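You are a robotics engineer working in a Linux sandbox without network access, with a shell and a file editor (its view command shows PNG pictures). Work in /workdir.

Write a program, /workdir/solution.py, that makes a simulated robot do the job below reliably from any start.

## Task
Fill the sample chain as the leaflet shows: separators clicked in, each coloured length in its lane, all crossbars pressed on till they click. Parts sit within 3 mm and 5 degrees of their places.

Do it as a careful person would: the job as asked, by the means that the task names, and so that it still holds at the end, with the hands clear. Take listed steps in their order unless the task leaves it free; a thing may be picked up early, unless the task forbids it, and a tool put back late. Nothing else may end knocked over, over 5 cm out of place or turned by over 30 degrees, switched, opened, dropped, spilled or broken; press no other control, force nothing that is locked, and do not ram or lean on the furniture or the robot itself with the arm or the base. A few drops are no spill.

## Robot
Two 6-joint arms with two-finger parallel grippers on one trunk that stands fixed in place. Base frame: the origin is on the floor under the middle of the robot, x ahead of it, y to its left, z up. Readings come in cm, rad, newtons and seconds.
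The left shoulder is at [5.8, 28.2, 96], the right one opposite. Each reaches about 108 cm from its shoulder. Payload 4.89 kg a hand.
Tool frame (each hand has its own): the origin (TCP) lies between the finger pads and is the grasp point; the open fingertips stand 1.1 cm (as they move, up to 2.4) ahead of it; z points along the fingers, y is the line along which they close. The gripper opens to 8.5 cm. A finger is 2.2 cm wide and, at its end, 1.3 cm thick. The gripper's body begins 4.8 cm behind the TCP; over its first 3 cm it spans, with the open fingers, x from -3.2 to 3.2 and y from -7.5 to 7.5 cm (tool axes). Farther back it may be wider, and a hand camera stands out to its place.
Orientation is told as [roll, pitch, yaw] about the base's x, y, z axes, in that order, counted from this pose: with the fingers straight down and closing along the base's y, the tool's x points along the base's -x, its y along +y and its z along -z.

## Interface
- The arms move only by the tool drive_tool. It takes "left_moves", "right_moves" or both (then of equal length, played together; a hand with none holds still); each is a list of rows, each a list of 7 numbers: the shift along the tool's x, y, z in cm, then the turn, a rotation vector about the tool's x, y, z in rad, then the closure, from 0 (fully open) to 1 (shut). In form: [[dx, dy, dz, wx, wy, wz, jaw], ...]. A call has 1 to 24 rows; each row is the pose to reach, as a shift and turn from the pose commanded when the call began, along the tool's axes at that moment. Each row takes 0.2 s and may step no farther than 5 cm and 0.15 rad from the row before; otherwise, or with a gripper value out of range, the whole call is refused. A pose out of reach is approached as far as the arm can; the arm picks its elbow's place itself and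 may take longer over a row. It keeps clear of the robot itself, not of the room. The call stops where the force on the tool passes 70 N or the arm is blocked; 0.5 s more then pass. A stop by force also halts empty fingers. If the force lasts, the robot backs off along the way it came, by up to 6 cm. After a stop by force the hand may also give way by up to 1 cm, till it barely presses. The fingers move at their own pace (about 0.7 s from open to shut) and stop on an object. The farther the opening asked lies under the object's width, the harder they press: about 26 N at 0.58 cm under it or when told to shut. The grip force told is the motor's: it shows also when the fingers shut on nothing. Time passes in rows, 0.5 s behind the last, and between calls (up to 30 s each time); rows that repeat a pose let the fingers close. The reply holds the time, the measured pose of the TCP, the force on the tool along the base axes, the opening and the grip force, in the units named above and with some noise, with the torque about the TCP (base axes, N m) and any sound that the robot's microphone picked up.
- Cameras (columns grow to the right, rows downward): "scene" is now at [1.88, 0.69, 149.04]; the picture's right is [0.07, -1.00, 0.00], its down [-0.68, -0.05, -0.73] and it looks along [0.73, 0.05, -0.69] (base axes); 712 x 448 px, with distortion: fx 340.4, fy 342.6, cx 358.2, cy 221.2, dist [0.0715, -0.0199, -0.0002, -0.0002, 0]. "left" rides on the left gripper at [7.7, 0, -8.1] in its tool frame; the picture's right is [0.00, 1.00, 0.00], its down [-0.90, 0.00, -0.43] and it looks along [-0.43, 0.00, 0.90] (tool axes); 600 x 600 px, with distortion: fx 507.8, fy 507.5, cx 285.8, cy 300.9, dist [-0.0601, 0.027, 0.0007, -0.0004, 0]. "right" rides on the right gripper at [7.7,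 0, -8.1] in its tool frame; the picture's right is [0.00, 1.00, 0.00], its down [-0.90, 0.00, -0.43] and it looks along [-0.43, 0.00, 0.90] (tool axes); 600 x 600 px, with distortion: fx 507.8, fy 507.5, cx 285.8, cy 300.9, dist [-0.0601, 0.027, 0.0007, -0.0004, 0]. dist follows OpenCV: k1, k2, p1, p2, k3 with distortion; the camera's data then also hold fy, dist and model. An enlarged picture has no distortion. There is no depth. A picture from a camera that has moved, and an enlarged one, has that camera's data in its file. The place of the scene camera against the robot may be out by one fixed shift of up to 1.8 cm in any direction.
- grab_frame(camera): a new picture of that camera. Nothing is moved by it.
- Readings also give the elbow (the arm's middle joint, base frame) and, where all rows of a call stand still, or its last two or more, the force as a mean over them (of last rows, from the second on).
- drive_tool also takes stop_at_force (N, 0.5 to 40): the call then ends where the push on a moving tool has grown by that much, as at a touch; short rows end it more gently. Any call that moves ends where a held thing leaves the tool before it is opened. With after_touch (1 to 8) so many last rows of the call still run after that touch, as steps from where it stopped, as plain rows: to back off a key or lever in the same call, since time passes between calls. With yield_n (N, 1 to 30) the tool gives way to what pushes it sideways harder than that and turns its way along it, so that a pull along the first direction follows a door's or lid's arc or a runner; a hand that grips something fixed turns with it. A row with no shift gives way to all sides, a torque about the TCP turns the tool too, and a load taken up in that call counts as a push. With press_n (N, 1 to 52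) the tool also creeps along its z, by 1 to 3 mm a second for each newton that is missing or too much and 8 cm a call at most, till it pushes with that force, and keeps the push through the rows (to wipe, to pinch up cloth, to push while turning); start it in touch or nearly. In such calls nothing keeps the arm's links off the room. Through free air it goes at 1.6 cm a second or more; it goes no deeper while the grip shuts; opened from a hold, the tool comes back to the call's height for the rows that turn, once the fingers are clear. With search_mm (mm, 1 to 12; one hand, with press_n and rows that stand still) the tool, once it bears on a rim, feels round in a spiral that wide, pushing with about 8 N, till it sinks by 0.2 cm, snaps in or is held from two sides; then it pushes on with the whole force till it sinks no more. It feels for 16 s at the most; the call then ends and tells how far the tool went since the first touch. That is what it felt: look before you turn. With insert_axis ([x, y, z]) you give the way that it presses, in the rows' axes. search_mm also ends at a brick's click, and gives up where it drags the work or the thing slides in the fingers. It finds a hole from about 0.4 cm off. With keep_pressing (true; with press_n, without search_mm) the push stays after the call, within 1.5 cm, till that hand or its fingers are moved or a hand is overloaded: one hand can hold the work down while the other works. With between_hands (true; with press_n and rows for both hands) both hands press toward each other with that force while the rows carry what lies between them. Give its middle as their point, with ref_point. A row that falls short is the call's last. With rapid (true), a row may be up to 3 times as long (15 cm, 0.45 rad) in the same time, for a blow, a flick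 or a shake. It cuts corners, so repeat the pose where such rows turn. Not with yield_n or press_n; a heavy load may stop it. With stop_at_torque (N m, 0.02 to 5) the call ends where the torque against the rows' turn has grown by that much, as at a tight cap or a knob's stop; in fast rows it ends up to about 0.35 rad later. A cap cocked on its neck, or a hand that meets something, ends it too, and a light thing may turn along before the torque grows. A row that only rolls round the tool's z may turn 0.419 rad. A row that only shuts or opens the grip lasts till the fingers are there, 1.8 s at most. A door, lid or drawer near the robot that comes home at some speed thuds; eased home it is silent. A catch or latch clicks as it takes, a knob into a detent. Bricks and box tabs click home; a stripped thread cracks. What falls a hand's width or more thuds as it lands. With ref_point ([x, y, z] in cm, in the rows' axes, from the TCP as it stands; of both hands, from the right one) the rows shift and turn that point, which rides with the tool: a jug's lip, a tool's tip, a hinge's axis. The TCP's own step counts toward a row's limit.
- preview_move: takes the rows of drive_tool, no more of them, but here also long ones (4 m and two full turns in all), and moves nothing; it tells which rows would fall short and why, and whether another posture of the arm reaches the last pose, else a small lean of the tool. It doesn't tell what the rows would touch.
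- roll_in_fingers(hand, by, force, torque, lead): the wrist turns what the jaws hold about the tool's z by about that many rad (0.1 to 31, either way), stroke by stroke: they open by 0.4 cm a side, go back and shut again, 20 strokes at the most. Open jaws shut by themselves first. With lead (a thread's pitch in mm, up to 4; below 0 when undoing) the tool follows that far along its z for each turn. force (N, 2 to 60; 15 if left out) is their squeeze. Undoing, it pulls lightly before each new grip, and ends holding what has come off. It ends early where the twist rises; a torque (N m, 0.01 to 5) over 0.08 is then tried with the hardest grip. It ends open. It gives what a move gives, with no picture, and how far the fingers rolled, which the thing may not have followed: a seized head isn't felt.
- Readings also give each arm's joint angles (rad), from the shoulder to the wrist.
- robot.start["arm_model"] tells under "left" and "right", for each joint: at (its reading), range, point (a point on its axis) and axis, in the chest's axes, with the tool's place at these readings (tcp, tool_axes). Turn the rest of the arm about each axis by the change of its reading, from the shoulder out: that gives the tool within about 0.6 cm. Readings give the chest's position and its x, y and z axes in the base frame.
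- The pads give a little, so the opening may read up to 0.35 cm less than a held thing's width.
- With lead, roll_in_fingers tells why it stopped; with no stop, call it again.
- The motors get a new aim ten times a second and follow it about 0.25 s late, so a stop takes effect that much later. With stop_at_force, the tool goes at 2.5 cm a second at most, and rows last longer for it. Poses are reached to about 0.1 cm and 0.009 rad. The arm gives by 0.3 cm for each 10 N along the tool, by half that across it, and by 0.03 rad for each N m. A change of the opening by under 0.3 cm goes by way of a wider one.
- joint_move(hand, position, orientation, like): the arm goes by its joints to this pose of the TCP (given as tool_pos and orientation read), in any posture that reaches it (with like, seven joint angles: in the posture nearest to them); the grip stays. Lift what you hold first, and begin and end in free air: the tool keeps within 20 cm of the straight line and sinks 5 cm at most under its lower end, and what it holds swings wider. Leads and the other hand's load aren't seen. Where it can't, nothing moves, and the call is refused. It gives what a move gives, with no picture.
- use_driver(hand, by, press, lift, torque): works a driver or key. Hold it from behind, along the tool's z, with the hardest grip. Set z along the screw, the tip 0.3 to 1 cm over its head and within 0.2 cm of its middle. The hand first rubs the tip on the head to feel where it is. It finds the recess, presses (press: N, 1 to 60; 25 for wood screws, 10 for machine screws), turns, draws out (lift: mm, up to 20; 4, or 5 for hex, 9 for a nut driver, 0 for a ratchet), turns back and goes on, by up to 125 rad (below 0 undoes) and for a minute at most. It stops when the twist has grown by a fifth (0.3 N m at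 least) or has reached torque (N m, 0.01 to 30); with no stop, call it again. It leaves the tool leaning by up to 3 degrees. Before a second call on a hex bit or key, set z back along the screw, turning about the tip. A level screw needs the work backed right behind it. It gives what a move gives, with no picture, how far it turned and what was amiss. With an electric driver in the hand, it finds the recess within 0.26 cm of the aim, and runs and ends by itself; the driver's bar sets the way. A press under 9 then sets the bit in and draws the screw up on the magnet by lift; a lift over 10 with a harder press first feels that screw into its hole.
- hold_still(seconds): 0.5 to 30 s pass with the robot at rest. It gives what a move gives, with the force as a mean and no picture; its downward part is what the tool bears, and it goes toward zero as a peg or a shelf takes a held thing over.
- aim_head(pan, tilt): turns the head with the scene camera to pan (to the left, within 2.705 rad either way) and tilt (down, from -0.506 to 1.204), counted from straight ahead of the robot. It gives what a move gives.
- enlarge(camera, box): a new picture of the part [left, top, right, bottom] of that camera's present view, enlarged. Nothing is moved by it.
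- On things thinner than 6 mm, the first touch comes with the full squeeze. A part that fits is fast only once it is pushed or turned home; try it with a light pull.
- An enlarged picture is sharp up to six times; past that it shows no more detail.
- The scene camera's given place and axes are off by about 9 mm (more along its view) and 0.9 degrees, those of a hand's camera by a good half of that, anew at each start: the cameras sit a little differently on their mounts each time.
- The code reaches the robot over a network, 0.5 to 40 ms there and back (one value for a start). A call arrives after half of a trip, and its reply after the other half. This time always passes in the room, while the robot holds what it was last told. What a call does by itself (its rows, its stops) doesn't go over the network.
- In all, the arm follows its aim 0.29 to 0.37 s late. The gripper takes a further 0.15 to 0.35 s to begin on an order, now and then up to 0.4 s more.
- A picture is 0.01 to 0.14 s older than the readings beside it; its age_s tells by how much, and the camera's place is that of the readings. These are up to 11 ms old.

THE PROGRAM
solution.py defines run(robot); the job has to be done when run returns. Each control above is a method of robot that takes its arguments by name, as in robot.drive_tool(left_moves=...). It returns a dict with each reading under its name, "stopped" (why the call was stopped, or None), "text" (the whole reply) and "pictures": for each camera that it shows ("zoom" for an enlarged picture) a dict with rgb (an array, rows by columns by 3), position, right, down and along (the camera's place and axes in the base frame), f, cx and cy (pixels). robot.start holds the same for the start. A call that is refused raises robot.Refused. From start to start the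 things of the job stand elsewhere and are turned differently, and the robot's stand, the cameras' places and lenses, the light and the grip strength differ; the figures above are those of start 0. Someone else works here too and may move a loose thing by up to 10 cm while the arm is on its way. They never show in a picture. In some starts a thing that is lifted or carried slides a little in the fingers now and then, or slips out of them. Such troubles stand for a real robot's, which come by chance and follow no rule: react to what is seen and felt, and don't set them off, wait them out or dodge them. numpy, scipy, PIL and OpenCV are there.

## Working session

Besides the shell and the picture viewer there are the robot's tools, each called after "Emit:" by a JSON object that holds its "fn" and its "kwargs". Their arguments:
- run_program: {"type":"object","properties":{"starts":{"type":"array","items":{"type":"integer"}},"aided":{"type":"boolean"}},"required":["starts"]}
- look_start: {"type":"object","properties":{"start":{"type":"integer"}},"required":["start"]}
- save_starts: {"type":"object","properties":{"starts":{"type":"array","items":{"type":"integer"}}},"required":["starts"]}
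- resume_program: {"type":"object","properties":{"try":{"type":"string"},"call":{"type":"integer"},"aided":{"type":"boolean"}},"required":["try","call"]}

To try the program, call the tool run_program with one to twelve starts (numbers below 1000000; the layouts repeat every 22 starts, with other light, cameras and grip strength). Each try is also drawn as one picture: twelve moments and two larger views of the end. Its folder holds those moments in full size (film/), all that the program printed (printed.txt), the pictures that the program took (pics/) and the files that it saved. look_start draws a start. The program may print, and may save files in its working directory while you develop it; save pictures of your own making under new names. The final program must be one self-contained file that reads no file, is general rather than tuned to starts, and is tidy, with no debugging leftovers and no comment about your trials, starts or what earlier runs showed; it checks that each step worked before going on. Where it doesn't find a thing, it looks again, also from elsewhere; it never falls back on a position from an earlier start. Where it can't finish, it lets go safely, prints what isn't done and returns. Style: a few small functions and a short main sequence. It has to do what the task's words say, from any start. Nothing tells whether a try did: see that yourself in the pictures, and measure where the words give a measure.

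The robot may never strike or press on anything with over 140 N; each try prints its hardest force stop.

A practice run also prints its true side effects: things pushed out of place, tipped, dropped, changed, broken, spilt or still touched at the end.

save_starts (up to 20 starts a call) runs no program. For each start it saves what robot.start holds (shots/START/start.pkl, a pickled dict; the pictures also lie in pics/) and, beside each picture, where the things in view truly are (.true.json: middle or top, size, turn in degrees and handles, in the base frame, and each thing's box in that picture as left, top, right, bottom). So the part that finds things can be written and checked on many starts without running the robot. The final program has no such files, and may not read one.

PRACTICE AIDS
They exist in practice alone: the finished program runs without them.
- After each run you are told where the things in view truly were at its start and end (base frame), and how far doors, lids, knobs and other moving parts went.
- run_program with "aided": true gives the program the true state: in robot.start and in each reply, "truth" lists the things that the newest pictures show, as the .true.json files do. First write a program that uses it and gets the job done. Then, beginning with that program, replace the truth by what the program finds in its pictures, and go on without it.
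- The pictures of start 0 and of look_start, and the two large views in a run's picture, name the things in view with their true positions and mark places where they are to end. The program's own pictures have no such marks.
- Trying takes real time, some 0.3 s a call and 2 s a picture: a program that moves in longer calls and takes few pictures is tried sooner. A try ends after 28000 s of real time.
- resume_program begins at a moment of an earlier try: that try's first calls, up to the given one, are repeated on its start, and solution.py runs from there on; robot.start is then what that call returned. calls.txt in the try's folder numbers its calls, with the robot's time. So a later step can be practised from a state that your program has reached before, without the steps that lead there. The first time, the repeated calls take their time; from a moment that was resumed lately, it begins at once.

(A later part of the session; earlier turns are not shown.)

```bash
cd /workdir; cat src/e_chain.py src/f_parts.py src/g_plan.py
```

```text
# ---------------------------------------------------------------- finding the chain

def chain_offset(view, reach, angles):
    """The shift and turn on the bench that lay the chain's black ladder on the picture."""
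    walls = lattice([-5.4, 5.4], span(-14, 14, 1.4), [2.0, 3.2, 4.3])
    rungs = lattice(span(-4, 4, 1), LINKS, [FLOOR_Z])
    gaps = lattice(span(-2, 4, 1), [-14, -8.4, -2.8, 2.8, 8.4, 14], [1.0])
    around = np.vstack([lattice([-9.5, 11], span(-15, 15, 1.5), [0]), lattice(span(-6, 6, 1.5), [-18, 18], [1])])
    dark = cv2.GaussianBlur(view.likeness("dark"), (0, 0), 0.25 * float(view.scale(np.zeros(3))))
    best = np.zeros(3)
    for spacing, width, turns in ((max(0.4, reach / 30), reach, angles), (0.2, 1.0, span(-0.04, 0.04, 0.02))):
        shifts = best * [1, 1, 0] + lattice(span(-width, width, spacing), span(-width, width, spacing), [0])
        tried = []
        for angle in best[2] + np.asarray(turns):
            score = sum(weight * view.sample(dark, shifts[:, None] + apply(spin(Z, angle), part), 0.3).mean(1)
                        for weight, part in ((1, walls), (0.7, rungs), (-0.8, gaps), (-0.6, around)))
            tried.append((score.max(), *shifts[score.argmax(), :2], angle))
        top, *best = max(tried)
        best = np.array(best)
    return top, slide(best * [1, 1, 0]) @ spin(Z, best[2])


def find_screw(view, near, reach):
    """The pixel of the hexagon socket of the screw near that point, or None."""
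    cell, rim = 0.04, 10
    offsets = np.arange(-int(reach / cell) - rim, int(reach / cell) + rim + 1) * cell
    points = near + plane(offsets, offsets, 0)
    patch = view.sample(view.grey, points)
    radius = np.hypot(*np.mgrid[-rim:rim + 1, -rim:rim + 1]) * cell
    head, mask = cv2.GaussianBlur(np.float32(radius > 0.2), (0, 0), 1), np.float32(radius < 0.35)
    kernel = (head - head[mask > 0].mean()) * mask
    contrast = cv2.matchTemplate(patch, kernel / (kernel ** 2).sum(), cv2.TM_CCORR)
    match = np.nan_to_num(cv2.matchTemplate(patch, head, cv2.TM_CCOEFF_NORMED, mask=mask), posinf=0, neginf=0)
    match *= np.clip(contrast / 40, 0, 1)
    i, j = np.add(np.unravel_index(match[1:-1, 1:-1].argmax(), np.subtract(match.shape, 2)), 1)
    if match[i, j] < 0.75:
        return None
    peak = [(a - c) / (2 * (a - 2 * b + c) - 1e-9) for a, b, c in (match[i - 1:i + 2, j], match[i, j - 1:j + 2])]
    return view.project(points[i + rim, j + rim] + cell * np.clip([*peak, 0], -1, 1))


def sightings(view, offset, reach):
    found = [(view, screw, find_screw(view, apply(offset, screw), reach)) for screw in SCREWS]
    return [item for item in found if item[2] is not None]


def adjust(eye, seen, chain_doubt, mount_doubt):
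    """Fit the camera's mount and the chain's place to the screws seen; returns their errors."""
    chain, mount = eye.chain, step_of(eye.mount)

    def errors(x):
        eye.mount, eye.chain = step(x[:6]), chain @ step([*x[6:9], 0, 0, x[9]])
        misses = [(view.project(screw) - uv) / view.scale(screw) for view, screw, uv in seen]
        return np.r_[0.02 * x[:6] / mount_doubt, 0.02 * x[6:] / chain_doubt, np.ravel(misses)]

    x = least_squares(errors, np.r_[mount, np.zeros(4)], loss="soft_l1", f_scale=0.04).x
    return np.linalg.norm(errors(x)[10:].reshape(-1, 2), axis=1)


def calibrate(arm):
    """Look at the chain's screws from all round, which gives the camera's mount and the chain's place."""
    doubts = np.array([5, 5, 2, 0.3]), np.array([0.8, 0.8, 0.8, 0.01, 0.01, 0.01])
    views, seen = [], []
    for distance, heading, slant in ((36, 1.6, 0.1), (30, 2.5, -0.35), (29, 1.6, 0.6), (33, 0, 0.55),
                                     (30, -1.5, 0.65), (31, -1.0, 0.2)):
        tools = slide(unit(arm.base * [1, 1, 0]), span(0, 15, 1)) @ aimed(2 * Z, distance, arm.side * heading, slant)
        for tool in tools[np.isfinite(arm.strain(tools))][:1]:
            arm.go(tool)
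            views.append(arm.look())
            arm.eye.balance(views[-1])
            _, offset = chain_offset(views[-1], 3.0 if seen else 6.0, [0.0] if seen else span(-0.15, 0.15, 0.05))
            if not seen:
                arm.eye.chain, offset = arm.eye.chain @ offset, np.eye(4)
            seen += sightings(views[-1], offset, 0.8)
            adjust(arm.eye, seen, *doubts)
    for reach in (0.4, 0.2):
        seen = [item for view in views for item in sightings(view, np.eye(4), reach)]
        misses = adjust(arm.eye, seen, *doubts)
    if len(seen) < 14 or np.median(misses) > 0.08:
        raise Failed("the chain's screws were not found")


def calibrate_head(view, chain):
    """Fit the scene camera's mount to the chain's place as the hands have found it."""
    eye = view.eye
    seen = sightings(view, chain_offset(view, 2.0, [0.0])[1], 0.8)
    eye.mount, eye.chain = inverse(view.told) @ chain @ inverse(eye.chain) @ view.told @ eye.mount, chain
    if len(seen) >= 4:
        adjust(eye, seen, np.full(4, 1e-3), np.array([1, 1, 1.5, 0.015, 0.015, 0.015]))


# ---------------------------------------------------------------- measuring things

FREE = np.diag([2, 2, 2, 0.05, 0.3, 0.3])
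TUMBLED = np.diag([1, 1, 1, 0.4, 0.4, 0.4])
IN_HAND = np.diag([0.5, 0.1, 0.3, 0.002, 0.1, 0.005])


def level(at):
    """The freedom of a thing at that pose to slide and turn on what it lies on."""
    return np.kron(np.eye(2), at[:3, :3].T) @ np.diag([2, 2, 0.01, 0.001, 0.001, 0.3])


def best_fit(kind, guesses, views, freedom, others, reach=1.0):
    """The support and pose of the best fit from these poses."""
    things = [Thing(kind, at) for at in guesses]
    supports = [fit(thing, views, freedom, reach, others) for thing in things]
    return max(supports), things[np.argmax(supports)].at


def on_ray(at, view, height):
    """The pose moved along the camera's line of sight to that height."""
    ray = at[:3, 3] - view.pose[:3, 3]
    return slide(ray, (height - at[2, 3]) / ray[2]) @ at


def grooves(at, view):
    """How strongly the three grooves of a crossbar's top show on this face."""
    face = view.sample(view.grey, apply(at, plane(span(-3.6, 3.6, 0.1), span(-0.66, 0.66, 0.02), 0)), np.nan)
    ridges = face - cv2.blur(face, (9, 1))
    return float(np.std(np.median(np.nan_to_num(ridges / (face + 10)), axis=0)))


def levelled(at):
    """The pose turned about its x axis till its y axis is level and its z axis looks up."""
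    across = unit(np.cross(Z, at[:3, 0]))
    return pose(at[:3, 3], np.column_stack([at[:3, 0], across, np.cross(at[:3, 0], across)]))


def footing(kind):
    """The part's skin, a little shrunk so that what only stands beside it doesn't count."""
    return kind.middle + (kind.points - kind.middle) * [0.97, 0.3 if kind.round else 0.88, 0.97]


def rested(part, relief):
    """The pose in which the part would come to rest if it were let down where it is."""
    face = upper_face(part)[0]
    top = part.at @ face
    pitch, roll = lattice(span(-0.36, 0.36, 0.012), [0] if part.kind.round else span(-0.45, 0.45, 0.09)).T
    poses = slide(top[:3, 3]) @ spin(Z, np.arctan2(top[1, 0], top[0, 0])) @ spin(Y, pitch) @ spin(X, roll) @ inverse(face)
    gaps = relief.gap(apply(poses, footing(part.kind)), 0)
    best = np.argmax(gaps - 0.01 * part.kind.size.max() * abs(pitch) - 0.05 * abs(roll))
    return lifted(poses[best], -gaps[best])


def grounded(part, support, views, others):
    """The part's support and pose, resting on known things if the pictures allow that; none if it is inside the chain."""
    low = rested(part, Relief(others))
    low_support, low = best_fit(part.kind, [low], views, level(low), others, 0.4)
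    alike = abs(low[2, 3] - part.place[2]) < 0.7 and not on_edge(part)
    if low_support > support - 0.15 * alike:
        return low_support, low
    return support * (Relief(FIXED).gap(apply(part.at, footing(part.kind)), 0) > -0.5), part.at


def right_way_up(at, views):
    """A crossbar's pose, turned over if its upper face shows no grooves."""
    upright, turned = sorted((at, at @ slide(Z, -0.6) @ spin(X, np.pi)), key=lambda p: -p[2, 2])
    plain = np.median([grooves(upright, view) for view in views]) < 0.0045
    return turned if upright[2, 2] > 0.7 and plain else upright


def measure_long(kind, near, flat, views, others):
    """Fit a crossbar or a length at any height and slope."""
    heights, slope = ((0.8, 2.2, 3.8, 5.6), 0.1) if kind.round else ((1.1, 2.2, 3.5, 4.9), 0.2)
    guesses = [on_ray(flat, views[0], z) @ spin(Y, pitch) for z in heights for pitch in (0, -slope, slope)]
    if kind is BAR:
        guesses += [on_ray(flat, views[0], z) @ spin(X, roll) for z in (1.2, 2.3) for roll in (-1.15, 1.15)]
    support, at = best_fit(kind, [near, *guesses], views, FREE, others)
    return grounded(Thing(kind, levelled(at) if kind.round else right_way_up(at, views)), support, views, others)


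def edge_maps(view, tolerance):
    """For each of eight directions: how clear an edge across it the picture has within so many pixels."""
    du, dv = (cv2.Sobel(view.colours.mean(2), -1, *order, scale=1 / 8) for order in ((1, 0), (0, 1)))
    clear, angle = ramp(np.hypot(du, dv), 0.008, 0.03), np.arctan2(dv, du)
    disc = cv2.getStructuringElement(cv2.MORPH_ELLIPSE, (2 * round(tolerance) + 1,) * 2)
    return np.array([cv2.dilate(clear * np.cos(angle - k * np.pi / 8) ** 8, disc) for k in range(8)])


def separator_guesses(place, views, others):
    """The poses over that place of the bench in which a separator's outline lies best on edges in the pictures."""
    tumbles = np.vstack([spin(Y, [1.3, 1.64, 1.9]), spin(X, span(0, np.pi, np.pi / 12))])
    poses = (slide(place) @ spin(Z, np.arange(24) * np.pi / 12)[:, None] @ tumbles).reshape(-1, 4, 4)
    poses = poses @ slide(-SEPARATOR.middle)
    poses = lifted(poses, -apply(poses, SEPARATOR.points)[..., 2].min(1))
    shifts = lattice(span(-2.2, 2.2, 0.2), span(-2.2, 2.2, 0.2), [0, 0.5, 1.0, 1.6])
    scores = np.zeros((len(poses), len(shifts)))
    for view in views:
        mask = np.pad(view.clear_of(others, place + shifts + 2.2 * Z)[1:-1, 1:-1], 1)
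        worth, flat = (edge_maps(view, 0.12 * float(view.scale(place))) - 0.5) * mask, [1, mask.shape[1]]
        offsets = np.int32(np.rint(view.project(place + shifts) - view.project(place)) @ flat)
        for at, score in zip(poses, scores):
            points, normals, _ = (each[::3] for each in outline(SEPARATOR, apply(inverse(at), view.pose[:3, 3])))
            pixels, outer = view.project(apply(at, points)), view.project(apply(at, points + 0.1 * normals))
            directions = np.rint(np.arctan2(*(outer - pixels).T[::-1]) * 8 / np.pi) % 8
            score += worth.take(offsets[:, None] + np.int32(np.rint(pixels) @ flat + directions * mask.size), mode="clip").sum(1)
    return [slide(shifts[scores[k].argmax()]) @ poses[k] for k in np.argsort(-scores.max(1))[:6]]


def measure_separator(place, views, others):
    guesses = separator_guesses(place * [1, 1, 0], views, others)
    support, at = best_fit(SEPARATOR, guesses, views, TUMBLED, others, 0.4)
    gap = Relief(others).gap(apply(at, footing(SEPARATOR)), 0)
    return 0.75 * support * (-0.75 < gap < 0.45), lifted(at, -gap * (abs(gap) < 0.25))


def measure(thing, views, others):
    """The support and pose of a thing near its known place, from a view from above and slanting ones."""
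    kind, near = thing.kind, thing.at
    if kind is SEPARATOR:
        return measure_separator(thing.middle, views, others)
    _, flat = next(locate(kind, views[:1], near[2, 3], others, [(c - 7, c + 7) for c in thing.place[:2]]), (0, near))
    if kind.depths:
        return measure_long(kind, near, flat, views, others)
    return best_fit(kind, [near, flat], views, level(flat), others)


# ---------------------------------------------------------------- planning grips

Plan = namedtuple("Plan", "cost arm tool goal held opening bite", defaults=[None] * 6)
NO_PLAN = Plan(np.inf)
CLEARANCE = 0.08
TOO_DEAR = 12.0

# The spare opening, the room kept round the hand, and what that costs.
STYLES = ((1.4, 0.4, 0.0), (0.9, 0.2, 0.4), (0.5, 0.1, 1.0))


def cheapest(plans):
    return min(plans, key=lambda plan: plan.cost, default=NO_PLAN)


def pinch(width, tilt, depth):
    """Tool poses over a face: tilted, the fingertips that deep past it, and the pads' touch centred on its origin."""
    tools = spin(Y, tilt) @ FINGERS_DOWN
    pad = apply(tools, lattice(span(-1.1, 1.1, 0.1), [0], fingertip(width) - span(0, 2, 0.1)))
    top = pad[..., 2].min(-1) + depth
    touch = pad[..., 2] < top[:, None]
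    return slide(X, -dot(pad[..., 0], touch) / touch.sum(-1)) @ slide(Z, -top) @ tools


def placing(arm, load, goals, relief, clearance=CLEARANCE):
    """The cost and the goal of the best place to let go of a part so held."""
    tools = goals @ inverse(load.at)
    cost = arm.strain(tools) + 0.6 * (goals[:, 2, 3] - goals[:, 2, 3].min())
    points = np.vstack([hand(load.width).points, hand(round(load.width + 0.6, 1)).points])
    for k in np.argsort(cost)[:np.isfinite(cost).sum()]:
        if relief.gap(apply(tools[k], points), 0.2) > clearance:
            return cost[k], goals[k]
    return np.inf, None


def grips_on(kind, face, half, shares, tilts):
    """Tool poses in the part's frame that pinch it across this face, how deep the pads get hold of it, and a cost."""
    alongs = np.unique(np.round(np.multiply(shares, half[0] * 2)) / 2)
    along, tilt, depth = lattice(alongs, tilts, kind.depths).T
    grips = (face @ slide(X, alongs)[:, None] @ pinch(2 * half[1], *lattice(tilts, kind.depths).T)).reshape(-1, 4, 4)
    flanks, bite = apply(inverse(face), skin(kind.shape, 0.2)), depth
    for flank in (flanks[side * flanks[:, 1] > half[1] - 0.15] for side in (-1, 1)):
        x, _, z = np.moveaxis(apply(inverse(grips) @ face, flank), -1, 0)
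        to_tip = (fingertip(2 * half[1]) - z) / np.cos(tilt)[:, None]
        to_side = (1.1 + x * np.sign(tilt)[:, None]) / (abs(np.sin(tilt))[:, None] + 1e-9)
        bite = np.minimum(bite, 0.02 + (np.minimum(to_tip, to_side) * (abs(x) < 1.1)).max(1))
    return grips, bite, 0.04 * along ** 2 + 1.2 * np.log(kind.depths[0] / np.maximum(bite, 0.01))


def plan_pinch(arm, thing, goals, relief, face, half, shares, tilts, least_bite):
    """The best way to take the part to one of the goals, pinched across this face."""
    kind, width = thing.kind, round(2 * half[1], 1)
    grips, bite, cost = grips_on(kind, face, half, shares, tilts)
    n, flip, roll = lattice(range(len(grips)), [0, np.pi], span(-0.6, 0.6, 0.2) if kind.round else [-0.2, 0, 0.2]).T
    grips, bite, cost = grips[n.astype(int)] @ spin(Z, flip), bite[n.astype(int)], cost[n.astype(int)]
    axis = face @ slide(Z, -half[2])
    tools = thing.at @ axis @ spin(X, roll) @ inverse(axis) @ grips
    cost += arm.strain(tools) + abs(roll) * (0.5 if kind.round else 3) + arm.reluctance(tools)
    bite -= 0 if kind.round else abs(roll) * half[1]
    cost[bite < least_bite] = np.inf
    least = cost + np.min([arm.strain(goal @ grips) for goal in goals], axis=0)
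    best = NO_PLAN
    for spare, room, price in STYLES:
        opening = round(width + spare, 1)
        for batch in np.array_split(np.argsort(least), len(least) // 100 + 1):
            batch = batch[price + least[batch] < min(best.cost - 0.3, TOO_DEAR)]
            batch = batch[relief.gap(apply(tools[batch], hand(opening).points), room) > CLEARANCE]
            for k in batch[relief.gap(apply(tools[batch], hand(round(width + 0.1, 1)).points), 0) > CLEARANCE][:25]:
                extra, goal = placing(arm, Thing(kind, inverse(grips[k])), goals, relief)
                if goal is not None:
                    extra += 0.02 * half[0] * abs(arm.posture(tools[k])[1] - arm.posture(goal @ grips[k])[1])
                    plan = Plan(price + cost[k] + extra, arm, tools[k], goal, inverse(grips[k]), opening, bite[k])
                    best = cheapest([best, plan])
    return best


def plan_grip(arms, thing, goals, relief, shares=span(-0.8, 0.8, 0.1), tilts=span(-0.8, 0.8, 0.2), least_bite=0.2):
    """The best way for one of the arms to take the part, at these shares of its half length, to one of the goals."""
    face, half = upper_face(thing)
    if not len(goals) or relief.gap(apply(thing.at @ face, lattice(span(-half[0], half[0], 0.4), [0], [0])), 0) < -0.8:
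        return NO_PLAN
    ways = [(face, half)]
    if thing.kind is SEPARATOR and not upright(thing):
        ways.append((face @ spin(Z, np.pi / 2), half[[1, 0, 2]]))
    tilts = [tilt for tilt in tilts if abs(tilt) < 0.5 or not thing.kind.round]
    return cheapest(plan_pinch(arm, thing, goals, relief, *way, shares, tilts, least_bite) for arm in arms for way in ways)


def free_spots(thing, relief):
    """Poses of the part, with the same face up, on bare bench with room all round; the handiest first."""
    kind, attitude = thing.kind, pose(axes=upper_face(thing)[0][:3, :3].T)
    x, y, yaw = lattice(span(-11, 25, 2), span(-60, 60, 2), np.arange(4) * np.pi / 2).T
    corners = skin(kind.shape, 2.0)
    spots = slide(X, x) @ slide(Y, y) @ spin(Z, yaw) @ lifted(attitude, -apply(attitude, corners)[:, 2].min())
    points = apply(spots, corners) * [1, 1, 0]
    inside = (points[..., 0].min(1) > (-6 if kind.round else -12.5)) & (abs(points[..., 1]).max(1) < 64)
    order = np.argsort(np.hypot(2 * x, y) + 6 * np.maximum(-4 - x, 0))
    return spots[order][((relief.gap(points, 2.2) >= 0) & inside)[order]]


def plan_drag(arm, relief, point, travel, twist=0.0):
    """How to set the shut fingertips on that point so that they can travel and twist that way."""
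    leans = [(0, 0), *((pitch, 0) for pitch in (-0.35, 0.35, -0.7, 0.7)), (0, -0.2), (0, 0.2)]
    yaw, lean, x, y = lattice(np.arange(12) * np.pi / 6, range(len(leans)), *[span(-1.2, 1.2, 0.3)] * 2).T
    pitch, roll = np.take(leans, lean.astype(int), axis=0).T
    tips = slide(X, 1.1 * np.sign(pitch)) @ slide(Y, np.sign(roll)) @ slide(Z, -fingertip(0))
    tools = slide(X, x) @ slide(Y, y) @ spin(Z, yaw) @ spin(Y, pitch) @ spin(X, -roll) @ FINGERS_DOWN @ tips
    ways = [slide(point + share * travel) @ spin(Z, share * twist) @ tools for share in (0, 0.5, 1)]
    cost = arm.strain(ways[0]) + x ** 2 + y ** 2 + abs(pitch) + abs(roll) + arm.reluctance(ways[0]) / 3
    cost[(lean > 0) & (np.hypot(x, y) > 0.65)] = np.inf
    for batch in np.array_split(np.argsort(cost)[:np.isfinite(cost).sum()], 12):
        for way in ways:
            batch = batch[relief.gap(apply(way[batch], hand(0.0).points), 0.1) > CLEARANCE]
        for k in batch[:1]:
            return Plan(cost[k], arm, ways[0][k], ways[-1][k])
    return NO_PLAN
```

```bash
cd /workdir; cat src/h_bench.py src/i_actions.py src/z_main.py
```

```text
# ---------------------------------------------------------------- keeping track of the bench

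OVERLOOKS = lattice([6], span(-44, 44, 22), [0])


class Bench:
    """What lies where, and the cameras that tell it."""

    def __init__(self, robot):
        readings, ahead = dict(robot.start), slide([78.0, 0.0, BENCH_HEIGHT])
        self.robot, self.head, self.head_told = robot, Eye(robot, "scene", ahead), None
        self.tried, self.at_first, self.surveyed = [], [], []
        self.arms = [Arm(robot, name, ahead, readings, self.tried) for name in ("left", "right")]
        self.loose, self.seated, self.views, self.busy = [], [], [], self.arms[0]

    def others(self, thing=None):
        return [other for other in FIXED + self.loose + self.seated if other is not thing]

    def empty_seats(self):
        return [(kind, seat) for kind, seat in SEATS if not any(thing.at is seat for thing in self.seated)]

    def accept(self, part, seat):
        self.loose.remove(part)
        self.seated.append(Thing(part.kind, seat))

    def use(self, arm):
        """Park every arm but this one."""
        for other in self.arms:
            if other is not arm:
                other.park()
        self.busy = arm or self.busy
        return arm

    def nearest(self, place):
        return min(self.arms, key=lambda arm: np.linalg.norm(arm.base - place))

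    def overview(self, xs, ys):
        self.use(None)
        return self.head.picture(self.head_told, lattice(xs, ys, [0, 5]))

    def find_chain(self):
        self.use(None)
        self.robot.aim_head(pan=0.0, tilt=0.76)
        self.head_told = self.head.picture().told
        view = self.overview([-20, 25], [-45, 45])
        self.head.balance(view)
        self.head.chain = self.head.chain @ chain_offset(view, 27.0, span(-0.5, 0.5, 0.1))[1]
        for arm in self.arms:
            arm.eye.chain = self.head.chain
            calibrate(self.use(arm))
        calibrate_head(self.overview([-9, 9], [-20, 20]), self.arms[0].eye.chain)

    def inspect(self, thing, arm=None):
        """Look at the thing from three sides and correct its pose; False if it isn't there."""
        arm, length = self.use(arm or self.nearest(thing.place)), thing.kind.size[0]
        relief, across = Relief(self.others()), spin(Z, np.arctan2(thing.at[1, 1], thing.at[0, 1]) + 0.4)[:3, 0]
        self.views = [arm.look_at(apply(thing.at, X * side * length / 4), unit(0.75 * side * across - Z),
                                  24 + length / 3, relief, length + 9) for side in (0, 1, -1)]
        support, at = measure(thing, self.views, self.others(thing))
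        if support > 0.45:
            thing.at, thing.measured = at, np.linalg.norm(at[:3, 3] - thing.place) < 3.0
        return support > 0.45

    def doubt(self, thing):
        """Note that the thing is handled, so that it and whatever it touches may shift."""
        for other in self.loose:
            other.measured &= cdist(other.points[::3], thing.points[::3]).min() > 1.0

    def forget(self, place):
        """Give up what is known of the things near this place that can move."""
        def near(thing):
            return cdist(thing.points[:, :2], [place[:2]]).min() < 4.0

        self.loose = [thing for thing in self.loose if not near(thing)]
        self.seated = [thing for thing in self.seated if not (near(thing) and thing.kind.round)]
        if self.missing(STAND):
            self.loose = [thing for thing in self.loose if thing.kind is not SEPARATOR]

    def missing(self, kind):
        return max(1, sum(kind is wanted for wanted, _ in SEATS)) - sum(thing.kind is kind for thing in self.others())

    def add(self, thing):
        if not any(other.kind is thing.kind and np.linalg.norm(other.middle - thing.middle) < 1.2 for other in self.others()):
            self.loose.append(thing)

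    def find(self, kind, places):
        """Take a close look at the likeliest places till all things of this kind are known."""
        for score, at in itertools.islice(places, self.missing(kind) + 3):
            thing = Thing(kind, at)
            if score > 0.15 and self.missing(kind) > 0 and self.inspect(thing):
                self.add(thing)
                if kind is STAND:
                    self.check_sockets(thing)

    def check_sockets(self, stand):
        for at in stand.at @ pose(SOCKETS):
            if fit(Thing(SEPARATOR, at), self.views, level(at) / 20, 0.2, self.others()) > 0.45:
                self.add(Thing(SEPARATOR, at, measured=True))

    def from_above(self, place):
        return self.use(self.nearest(place)).look_at(place * [1, 1, 0], -Z, 43, Relief(self.others()), 60)

    def survey(self):
        """Note how the bench looks from above, to tell later where a separator has fallen."""
        self.at_first = [Thing(thing.kind, thing.at) for thing in self.loose]
        for place in OVERLOOKS:
            view = self.from_above(place)
            self.surveyed.append((place, self.busy, self.busy.pose, ground_plan(view, place)[1]))

    def find_fallen(self, near):
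        """Look again from where the survey was made, nearest first, till all separators are known."""
        for place, arm, tool, before in sorted(self.surveyed, key=lambda item: np.linalg.norm(item[0] - near)):
            if self.missing(SEPARATOR) > 0:
                self.use(arm).opening = FULL_OPENING
                arm.go(tool)
                arm.settle(tool)
                both = self.at_first + self.loose + self.seated
                moved = [thing for thing in both if sum(thing.lies_like(other) for other in both) < 2]
                self.find(SEPARATOR, changes(arm.look(), place, before, moved))

    def take_stock(self, near=None):
        """Find the things that aren't known: near that place, then from the head, then from above all over."""
        looks = [lambda: [self.overview([-14, 36], ys) for ys in ((-66, -16), (-27, 27), (16, 66))],
                 lambda: [self.from_above(place) for place in OVERLOOKS]]
        if near is not None:
            looks.insert(0, lambda: [self.from_above(near)])
        for look in map(functools.cache, looks):
            for kind in (*LANES, STAND, RACK, TRAY, BAR):
                if self.missing(kind) > 0:
                    self.find(kind, locate(kind, look(), 2.0 if kind.round else kind.rest, self.others()))
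        self.find_fallen(near)


# ---------------------------------------------------------------- handling parts

def lift(bench, thing, plan):
    """Grip the part as planned and raise it; returns the arm."""
    arm, tool = bench.use(plan.arm), plan.tool
    if arm.opening != plan.opening:
        arm.opening = plan.opening
        arm.go(backed(tool, 5.0))
    arm.reach_to(backed(tool, 2.0))
    arm.settle(backed(tool, 2.0))
    arm.reach_to(tool, 0.25)
    if Relief(bench.others(thing)).gap(apply(tool, hand(plan.opening).points), 0) < 0.25:
        arm.move(lifted(tool, -0.35), pace=0.1, stop_at_force=1.5)
    arm.grip(thing.kind, tool @ plan.held, gently=plan.bite < 0.25)
    bench.loose.remove(thing)
    bench.doubt(thing)
    arm.rise()
    return arm


def pick(bench, thing, plan):
    """Lift the part after a last look from right above it."""
    arm, before = bench.use(plan.arm), thing.at
    arm.opening = plan.opening
    arm.go(backed(plan.tool, 5.0))
    support = fit(thing, [arm.look()], level(before) / 8, 0.4, bench.others(thing))
    if support < 0.3 or np.linalg.norm(thing.place - before[:3, 3]) > 0.6:
        thing.at = before
        if not arm.reluctance(plan.tool[None]):
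            bench.tried.append(plan.tool[:3, 3])
            raise Failed(f"the {thing.kind.name} has been moved")
    return lift(bench, thing, plan._replace(tool=thing.at @ inverse(before) @ plan.tool))


def release(bench, arm):
    """Open the fingers and draw back; returns the part."""
    part, width, arm.load = Thing(arm.load.kind, arm.pose @ arm.load.at), arm.load.width, None
    bench.loose.append(part)
    arm.set_fingers(round(width + 0.6, 1))
    arm.rise()
    return part


def put_down(bench, arm, goal):
    """Lower the part till it touches."""
    tool = goal @ inverse(arm.load.at)
    arm.go(tool)
    if not arm.move(lifted(tool, 0.7), pace=0.5, stop_at_force=2):
        arm.move(lifted(tool, -0.4), pace=0.1, stop_at_force=1.5)
    release(bench, arm)


def put_anywhere(bench, arm):
    """Set the held part down on a free spot, the way up that it is."""
    relief, part = Relief(bench.others()), Thing(arm.load.kind, arm.pose @ arm.load.at)
    _, goal = placing(arm, arm.load, free_spots(part, relief)[:60], relief)
    if goal is None:
        raise Failed(f"there is no room to put the {part.kind.name} down")
    put_down(bench, arm, goal)


def gauge(arm, goal):
    """Measure how the part sits in the fingers, holding it beside its goal against the pale bench."""
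    tool = goal @ inverse(arm.load.at)
    arm.go(slide(X, 4.5 * np.sign(tool[0, 0])) @ tool)
    part = Thing(arm.load.kind, arm.pose @ arm.load.at)
    if fit(part, [arm.look()], IN_HAND, 0.6) > 0.4:
        arm.take(part.kind, part.at)


def press_home(arm, goal, force):
    """Feel the part into its seat and push; True if it clicks, or is fast under a light pull."""
    tool = goal @ inverse(arm.load.at)
    down = (-tool[2, :3]).tolist()
    arm.go(tool)
    arm.move(lifted(tool, 1.0), pace=0.5, stop_at_force=4)
    arm.settle(lifted(tool, 1.0))
    arm.drive([arm.pose] * 4, press_n=force, search_mm=4, insert_axis=down)
    if not arm.clicked and arm.pose[2, 3] < tool[2, 3] + 0.3:
        arm.drive([arm.pose] * 12, press_n=1.4 * force, insert_axis=down)
    if arm.clicked or arm.pose[2, 3] > tool[2, 3] + 0.15:
        return arm.clicked
    arm.move(lifted(arm.pose, 0.2), pace=0.1)
    return bool(arm.move(lifted(arm.pose, 0.6), pace=0.1, stop_at_force=5))


def click_in(bench, arm, seat):
    """Seat the held part, or else put it down for a fresh grip."""
    kind = arm.load.kind
    _, goal = placing(arm, arm.load, seat @ EITHER_WAY, Relief(bench.others()), -0.2)
    for _ in range(0 if goal is None else 3):
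        if kind is BAR:
            gauge(arm, goal)
        if press_home(arm, goal, 20 if kind is BAR else 14):
            bench.accept(release(bench, arm), seat)
            return
        arm.rise()
    put_anywhere(bench, arm)


def lay(bench, arm, goal):
    """Let a length go as low over its lane as the fingers can come."""
    tool = goal @ inverse(arm.load.at)
    arm.go(tool)
    if not arm.move(tool, pace=0.5, stop_at_force=3):
        arm.settle(tool)
    length = release(bench, arm)
    length.at = LANES[length.kind].copy()


def hand_over(bench, giver, offer):
    """Hold an upside-down crossbar on end, for the other hand to take by its top; returns that arm."""
    taker = next(arm for arm in bench.arms if arm is not giver)
    giver.go(offer @ inverse(giver.load.at))
    giver.settle(offer @ inverse(giver.load.at))
    between_separators = offer @ slide(X, 1.0) @ pinch(BAR.size[1], [0.45], 0.9)
    tool = min(between_separators @ EITHER_WAY, key=taker.strain)
    taker.opening = 3.6
    taker.go(tool @ slide(Z, -16))
    taker.move(tool @ slide(Z, -4))
    taker.reach_to(tool)
    taker.settle(tool)
    taker.grip(BAR, offer)
    giver.load = None
    giver.set_fingers(3.6)
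    giver.move(giver.pose @ slide(Z, -8))
    return bench.use(taker)


def drag(bench, thing, plan):
    """Draw a part along under the shut fingertips, pressing lightly."""
    arm = bench.use(plan.arm)
    bench.doubt(thing)
    thing.dragged += 1
    arm.opening = 0.0
    arm.go(plan.tool)
    touched = arm.move(lifted(plan.tool, 0.9), pace=0.4, stop_at_force=2)
    if touched or arm.move(lifted(plan.tool, -0.5), pace=0.1, stop_at_force=2):
        start, end = lifted(np.array([plan.tool, plan.goal]), arm.pose[2, 3] - plan.tool[2, 3] - 0.1)
        arm.move(start, start)
        arm.move(end, end, pace=0.15, stop_at_force=12)
        thing.at = slide(arm.pose[:3, 3] - start[:3, 3], 0.8) @ thing.at
    arm.rise()


# ---------------------------------------------------------------- choosing the next step

Step = namedtuple("Step", "cost arm do", defaults=[None] * 2)
NO_STEP = Step(np.inf)


def in_chain(thing):
    return (abs(thing.points[:, :2]) < [6.0, 17.5]).all(1).any()


def in_lane(length):
    off = length.place - LANES[length.kind][:3, 3]
    return (abs(off) < [0.9, 8.0, 0.45]).all() and abs(length.at[1, 0]) > 0.99


def drag_step(bench, thing, relief, ways):
    """The step that drags the part in the first of these ways (point, travel, twist) for which the hand has room."""
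    plans = (cheapest(plan_drag(arm, relief, *way) for arm in bench.arms) for way in ways)
    plan = next((plan for plan in plans if plan.arm), NO_PLAN)
    return Step(plan.cost, plan.arm, lambda: drag(bench, thing, plan))


def trim(bench, length, seat, relief):
    """Accept a length that lies true in its lane, or roll it nearer."""
    if seat is None or not length.kind.round or not in_lane(length):
        return NO_STEP
    off, skew = (length.place - seat[:3, 3]) * [1, 1, 0], length.at[0, 0] / length.at[1, 0]
    if np.linalg.norm(off) < min(0.16 + 0.02 * length.dragged, 0.22) and abs(skew) < 0.05:
        return Step(0, None, lambda: bench.accept(length, seat))
    y = 8.4 * np.sign(skew * off[0])
    point = length.place + [skew * (y - off[1]), y - off[1], length.kind.size[2] / 2]
    shift = np.clip(-off - X * skew * y * (abs(skew) >= 0.05), [-0.8, -2, 0], [0.8, 2, 0])
    travels = (shift * [2 * share, 1, 0] for share in (1, 0.7, 0.45))
    return drag_step(bench, length, relief, ((point - travel / 4, travel) for travel in travels))


def fish(bench, thing, _seat, relief):
    """The step toward lifting a separator that lies flat between the floor bars.

    The fingers get down there only at one place, with the knuckle on the tenon's side leaning over the wall.
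    """
    middle, axis = thing.middle, thing.at[:3, 2]
    if thing.kind is not SEPARATOR or middle[2] > 1.52 or abs(thing.at[2, 0]) < 0.9 or any(abs(middle[:2]) > [5, 10]):
        return NO_STEP
    side, twist = -np.sign(axis[0]), -np.arctan(axis[1] / axis[0])
    place = np.array([1.38 * side, 5.6 * (middle[1] // 5.6) + 2.8, 1.25])
    shift = (place - middle) * [1, 1, 0]
    if abs(shift[0]) > 0.22 or abs(twist) > 0.12:
        return drag_step(bench, thing, relief, ((middle + 0.35 * Z, share * shift, share * twist) for share in (1, 0.4)))
    tools = (slide(place - X * shift) @ spin(Y, -0.1 * side) @ spin(Z, np.pi / 2 - twist / 2) @ FINGERS_DOWN
             @ slide(Z, -fingertip(3.7)) @ EITHER_WAY)
    arm, tool = min(itertools.product(bench.arms, tools), key=lambda pair: pair[0].strain(pair[1]))
    plan = Plan(0, arm, tool, None, inverse(tool) @ thing.at, 3.7, 0.15)
    return Step(arm.strain(tool), arm, lambda: put_anywhere(bench, lift(bench, thing, plan)))


def offer_to(arm):
    """Where this arm holds a crossbar on end, its top toward the other arm."""
    return pose([-2, 0, 14], np.column_stack([Z, -arm.side * X, -arm.side * Y]))


def onward(bench, thing, seat, relief):
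    """The step that takes the part toward its seat."""
    kind = thing.kind
    if seat is None or on_edge(thing):
        return NO_STEP
    if kind.round:
        goals = np.vstack([lifted(goal, span(0.1, 4.3, 0.3)) for goal in seat @ EITHER_WAY])
        plan = plan_grip(bench.arms, thing, goals, relief, span(-0.3, 0.3, 0.06))
        return Step(plan.cost, plan.arm, lambda: lay(bench, pick(bench, thing, plan), plan.goal))
    if upright(thing):
        plan = plan_grip(bench.arms, thing, seat @ EITHER_WAY, relief, span(-0.3, 0.3, 0.1), span(-0.6, 0.6, 0.2))
        return Step(plan.cost, plan.arm, lambda: click_in(bench, pick(bench, thing, plan), seat))
    if kind is SEPARATOR:
        plan = plan_grip(bench.arms, thing, free_spots(Thing(kind, np.eye(4)), relief)[:16], relief, span(-0.6, 0.6, 0.3))
        return Step(plan.cost + 2, plan.arm, lambda: put_down(bench, pick(bench, thing, plan), plan.goal))
    plan = cheapest(plan_grip([arm], Thing(BAR, at), offer_to(arm)[None], relief, [-0.6, -0.7], [-0.45, -0.6])
                    for arm in bench.arms for at in thing.at @ EITHER_WAY)
    return Step(plan.cost + 2, plan.arm, lambda: click_in(bench, hand_over(bench, pick(bench, thing, plan), plan.goal), seat))


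def aside(bench, thing, seat, relief):
    """The step that takes the part to a free spot, from which it can go on to its seat if it has one."""
    if on_edge(thing):
        return NO_STEP
    spots = free_spots(thing, relief)
    if seat is not None:
        spots = (spot for spot in spots[:40] if onward(bench, Thing(thing.kind, spot), seat, relief).cost < np.inf)
    plan = plan_grip(bench.arms, thing, np.array(list(itertools.islice(spots, 6))), relief, least_bite=0.12)
    return Step(plan.cost + 10, plan.arm, lambda: put_down(bench, pick(bench, thing, plan), plan.goal))


def helpful_shifts(bench, thing, relief):
    """The ways in which the part can slide, first those after which the fingers can take it."""
    ways, lengths = spin(Z, np.arange(12) * np.pi / 6)[:, None, :3, 0], span(0.4, 3.6, 0.4)
    slope = np.linalg.norm((thing.at @ upper_face(thing)[0])[:2, 2])
    shifts, points = ways * lengths[:, None], apply(thing.at, footing(thing.kind))
    free = relief.gap(points + shifts[:, :, None], 0) > min(0, relief.gap(points, 0)) - 0.2 - slope * lengths
    shifts = shifts[:, ::2][np.cumprod(free, axis=1)[:, ::2] > 0]

    def cost(shift):
        moved = Thing(thing.kind, rested(Thing(thing.kind, slide(shift) @ thing.at), relief))
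        plan = plan_grip([bench.nearest(moved.place)], moved, lifted(moved.at, [8]), relief,
                         span(-0.8, 0.8, 0.4), span(-0.6, 0.6, 0.3), least_bite=0.12)
        far = np.linalg.norm(moved.place - bench.nearest(moved.place).base)
        return min(plan.cost, TOO_DEAR) - 0.1 * np.linalg.norm(shift) + 0.2 * max(far, 90)

    return sorted(shifts, key=cost)


def nudge(bench, thing, _seat, relief):
    """The step that tips a crossbar off its edge, or draws a part to where the fingers have more room."""
    point = (thing.at @ upper_face(thing)[0])[:3, 3]
    if on_edge(thing):
        shifts = [-2.2 * unit(thing.at[:3, 2] * [1, 1, 0])]
    else:
        shifts = helpful_shifts(bench, thing, relief)
    return drag_step(bench, thing, relief, ((point, shift) for shift in shifts))


def advance(bench):
    """Take one step toward filling the next seat, or any lane; loose parts in the chain come first."""
    empty = bench.empty_seats()
    seats = {kind: seat for kind, seat in empty if kind.round} if empty[0][0].round else dict(empty[:1])
    parts = [thing for thing in bench.loose if thing.kind.depths]
    parts = [thing for thing in parts if in_chain(thing)] or [thing for thing in parts if thing.kind in seats]
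    for way in (trim, fish, onward, aside, nudge):
        steps = ((way(bench, thing, seats.get(thing.kind), Relief(bench.others(thing))), thing) for thing in parts)
        step, thing = min(steps, key=lambda pair: pair[0].cost, default=(NO_STEP, None))
        if step.cost == np.inf:
            continue
        if thing.measured:
            step.do()
        elif not bench.inspect(thing, step.arm):
            print(f"The {thing.kind.name} is not where it was.")
            bench.forget(thing.place)
            bench.take_stock(thing.place)
        return
    raise Failed(f"no {' or '.join(kind.name for kind in seats)} could be found or reached")


# ---------------------------------------------------------------- the job

def let_go(bench):
    """Leave both hands empty and above everything."""
    for arm in sorted(bench.arms, key=lambda arm: arm.load is not None):
        with contextlib.suppress(Failed):
            if arm.load:
                put_anywhere(bench, bench.use(arm))
        with contextlib.suppress(Failed):
            arm.load = None
            arm.set_fingers(round(min(float(arm.reading("grip_width")) + 0.6, FULL_OPENING), 1))
            arm.rise()


def recover(bench):
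    """After a mishap: free the hands and look anew at everything near it."""
    place = bench.busy.pose[:3, 3]
    bench.tried.append(place)
    let_go(bench)
    bench.forget(place)
    with contextlib.suppress(Failed):
        bench.take_stock(place)


def fill(bench):
    """Work step by step till every seat is filled or the work gets no further."""
    idle = most = 0
    while bench.empty_seats():
        try:
            advance(bench)
            idle += 1
        except Failed as mishap:
            print(f"Trying again: {mishap}.")
            recover(bench)
            idle += 4
        if len(bench.seated) > most:
            idle, most = 0, len(bench.seated)
        if idle > 45:
            raise Failed("the work gets no further")


def run(robot):
    bench = Bench(robot)
    try:
        bench.find_chain()
        bench.take_stock()
        bench.survey()
        fill(bench)
    except Failed as trouble:
        print(f"Stopped: {trouble}.")
    let_go(bench)
    with contextlib.suppress(Failed):
        bench.use(None)
    left = [kind.name for kind, _ in bench.empty_seats()]
    print(f"Not in place: {', '.join(left)}." if left else "The chain is filled.")
```

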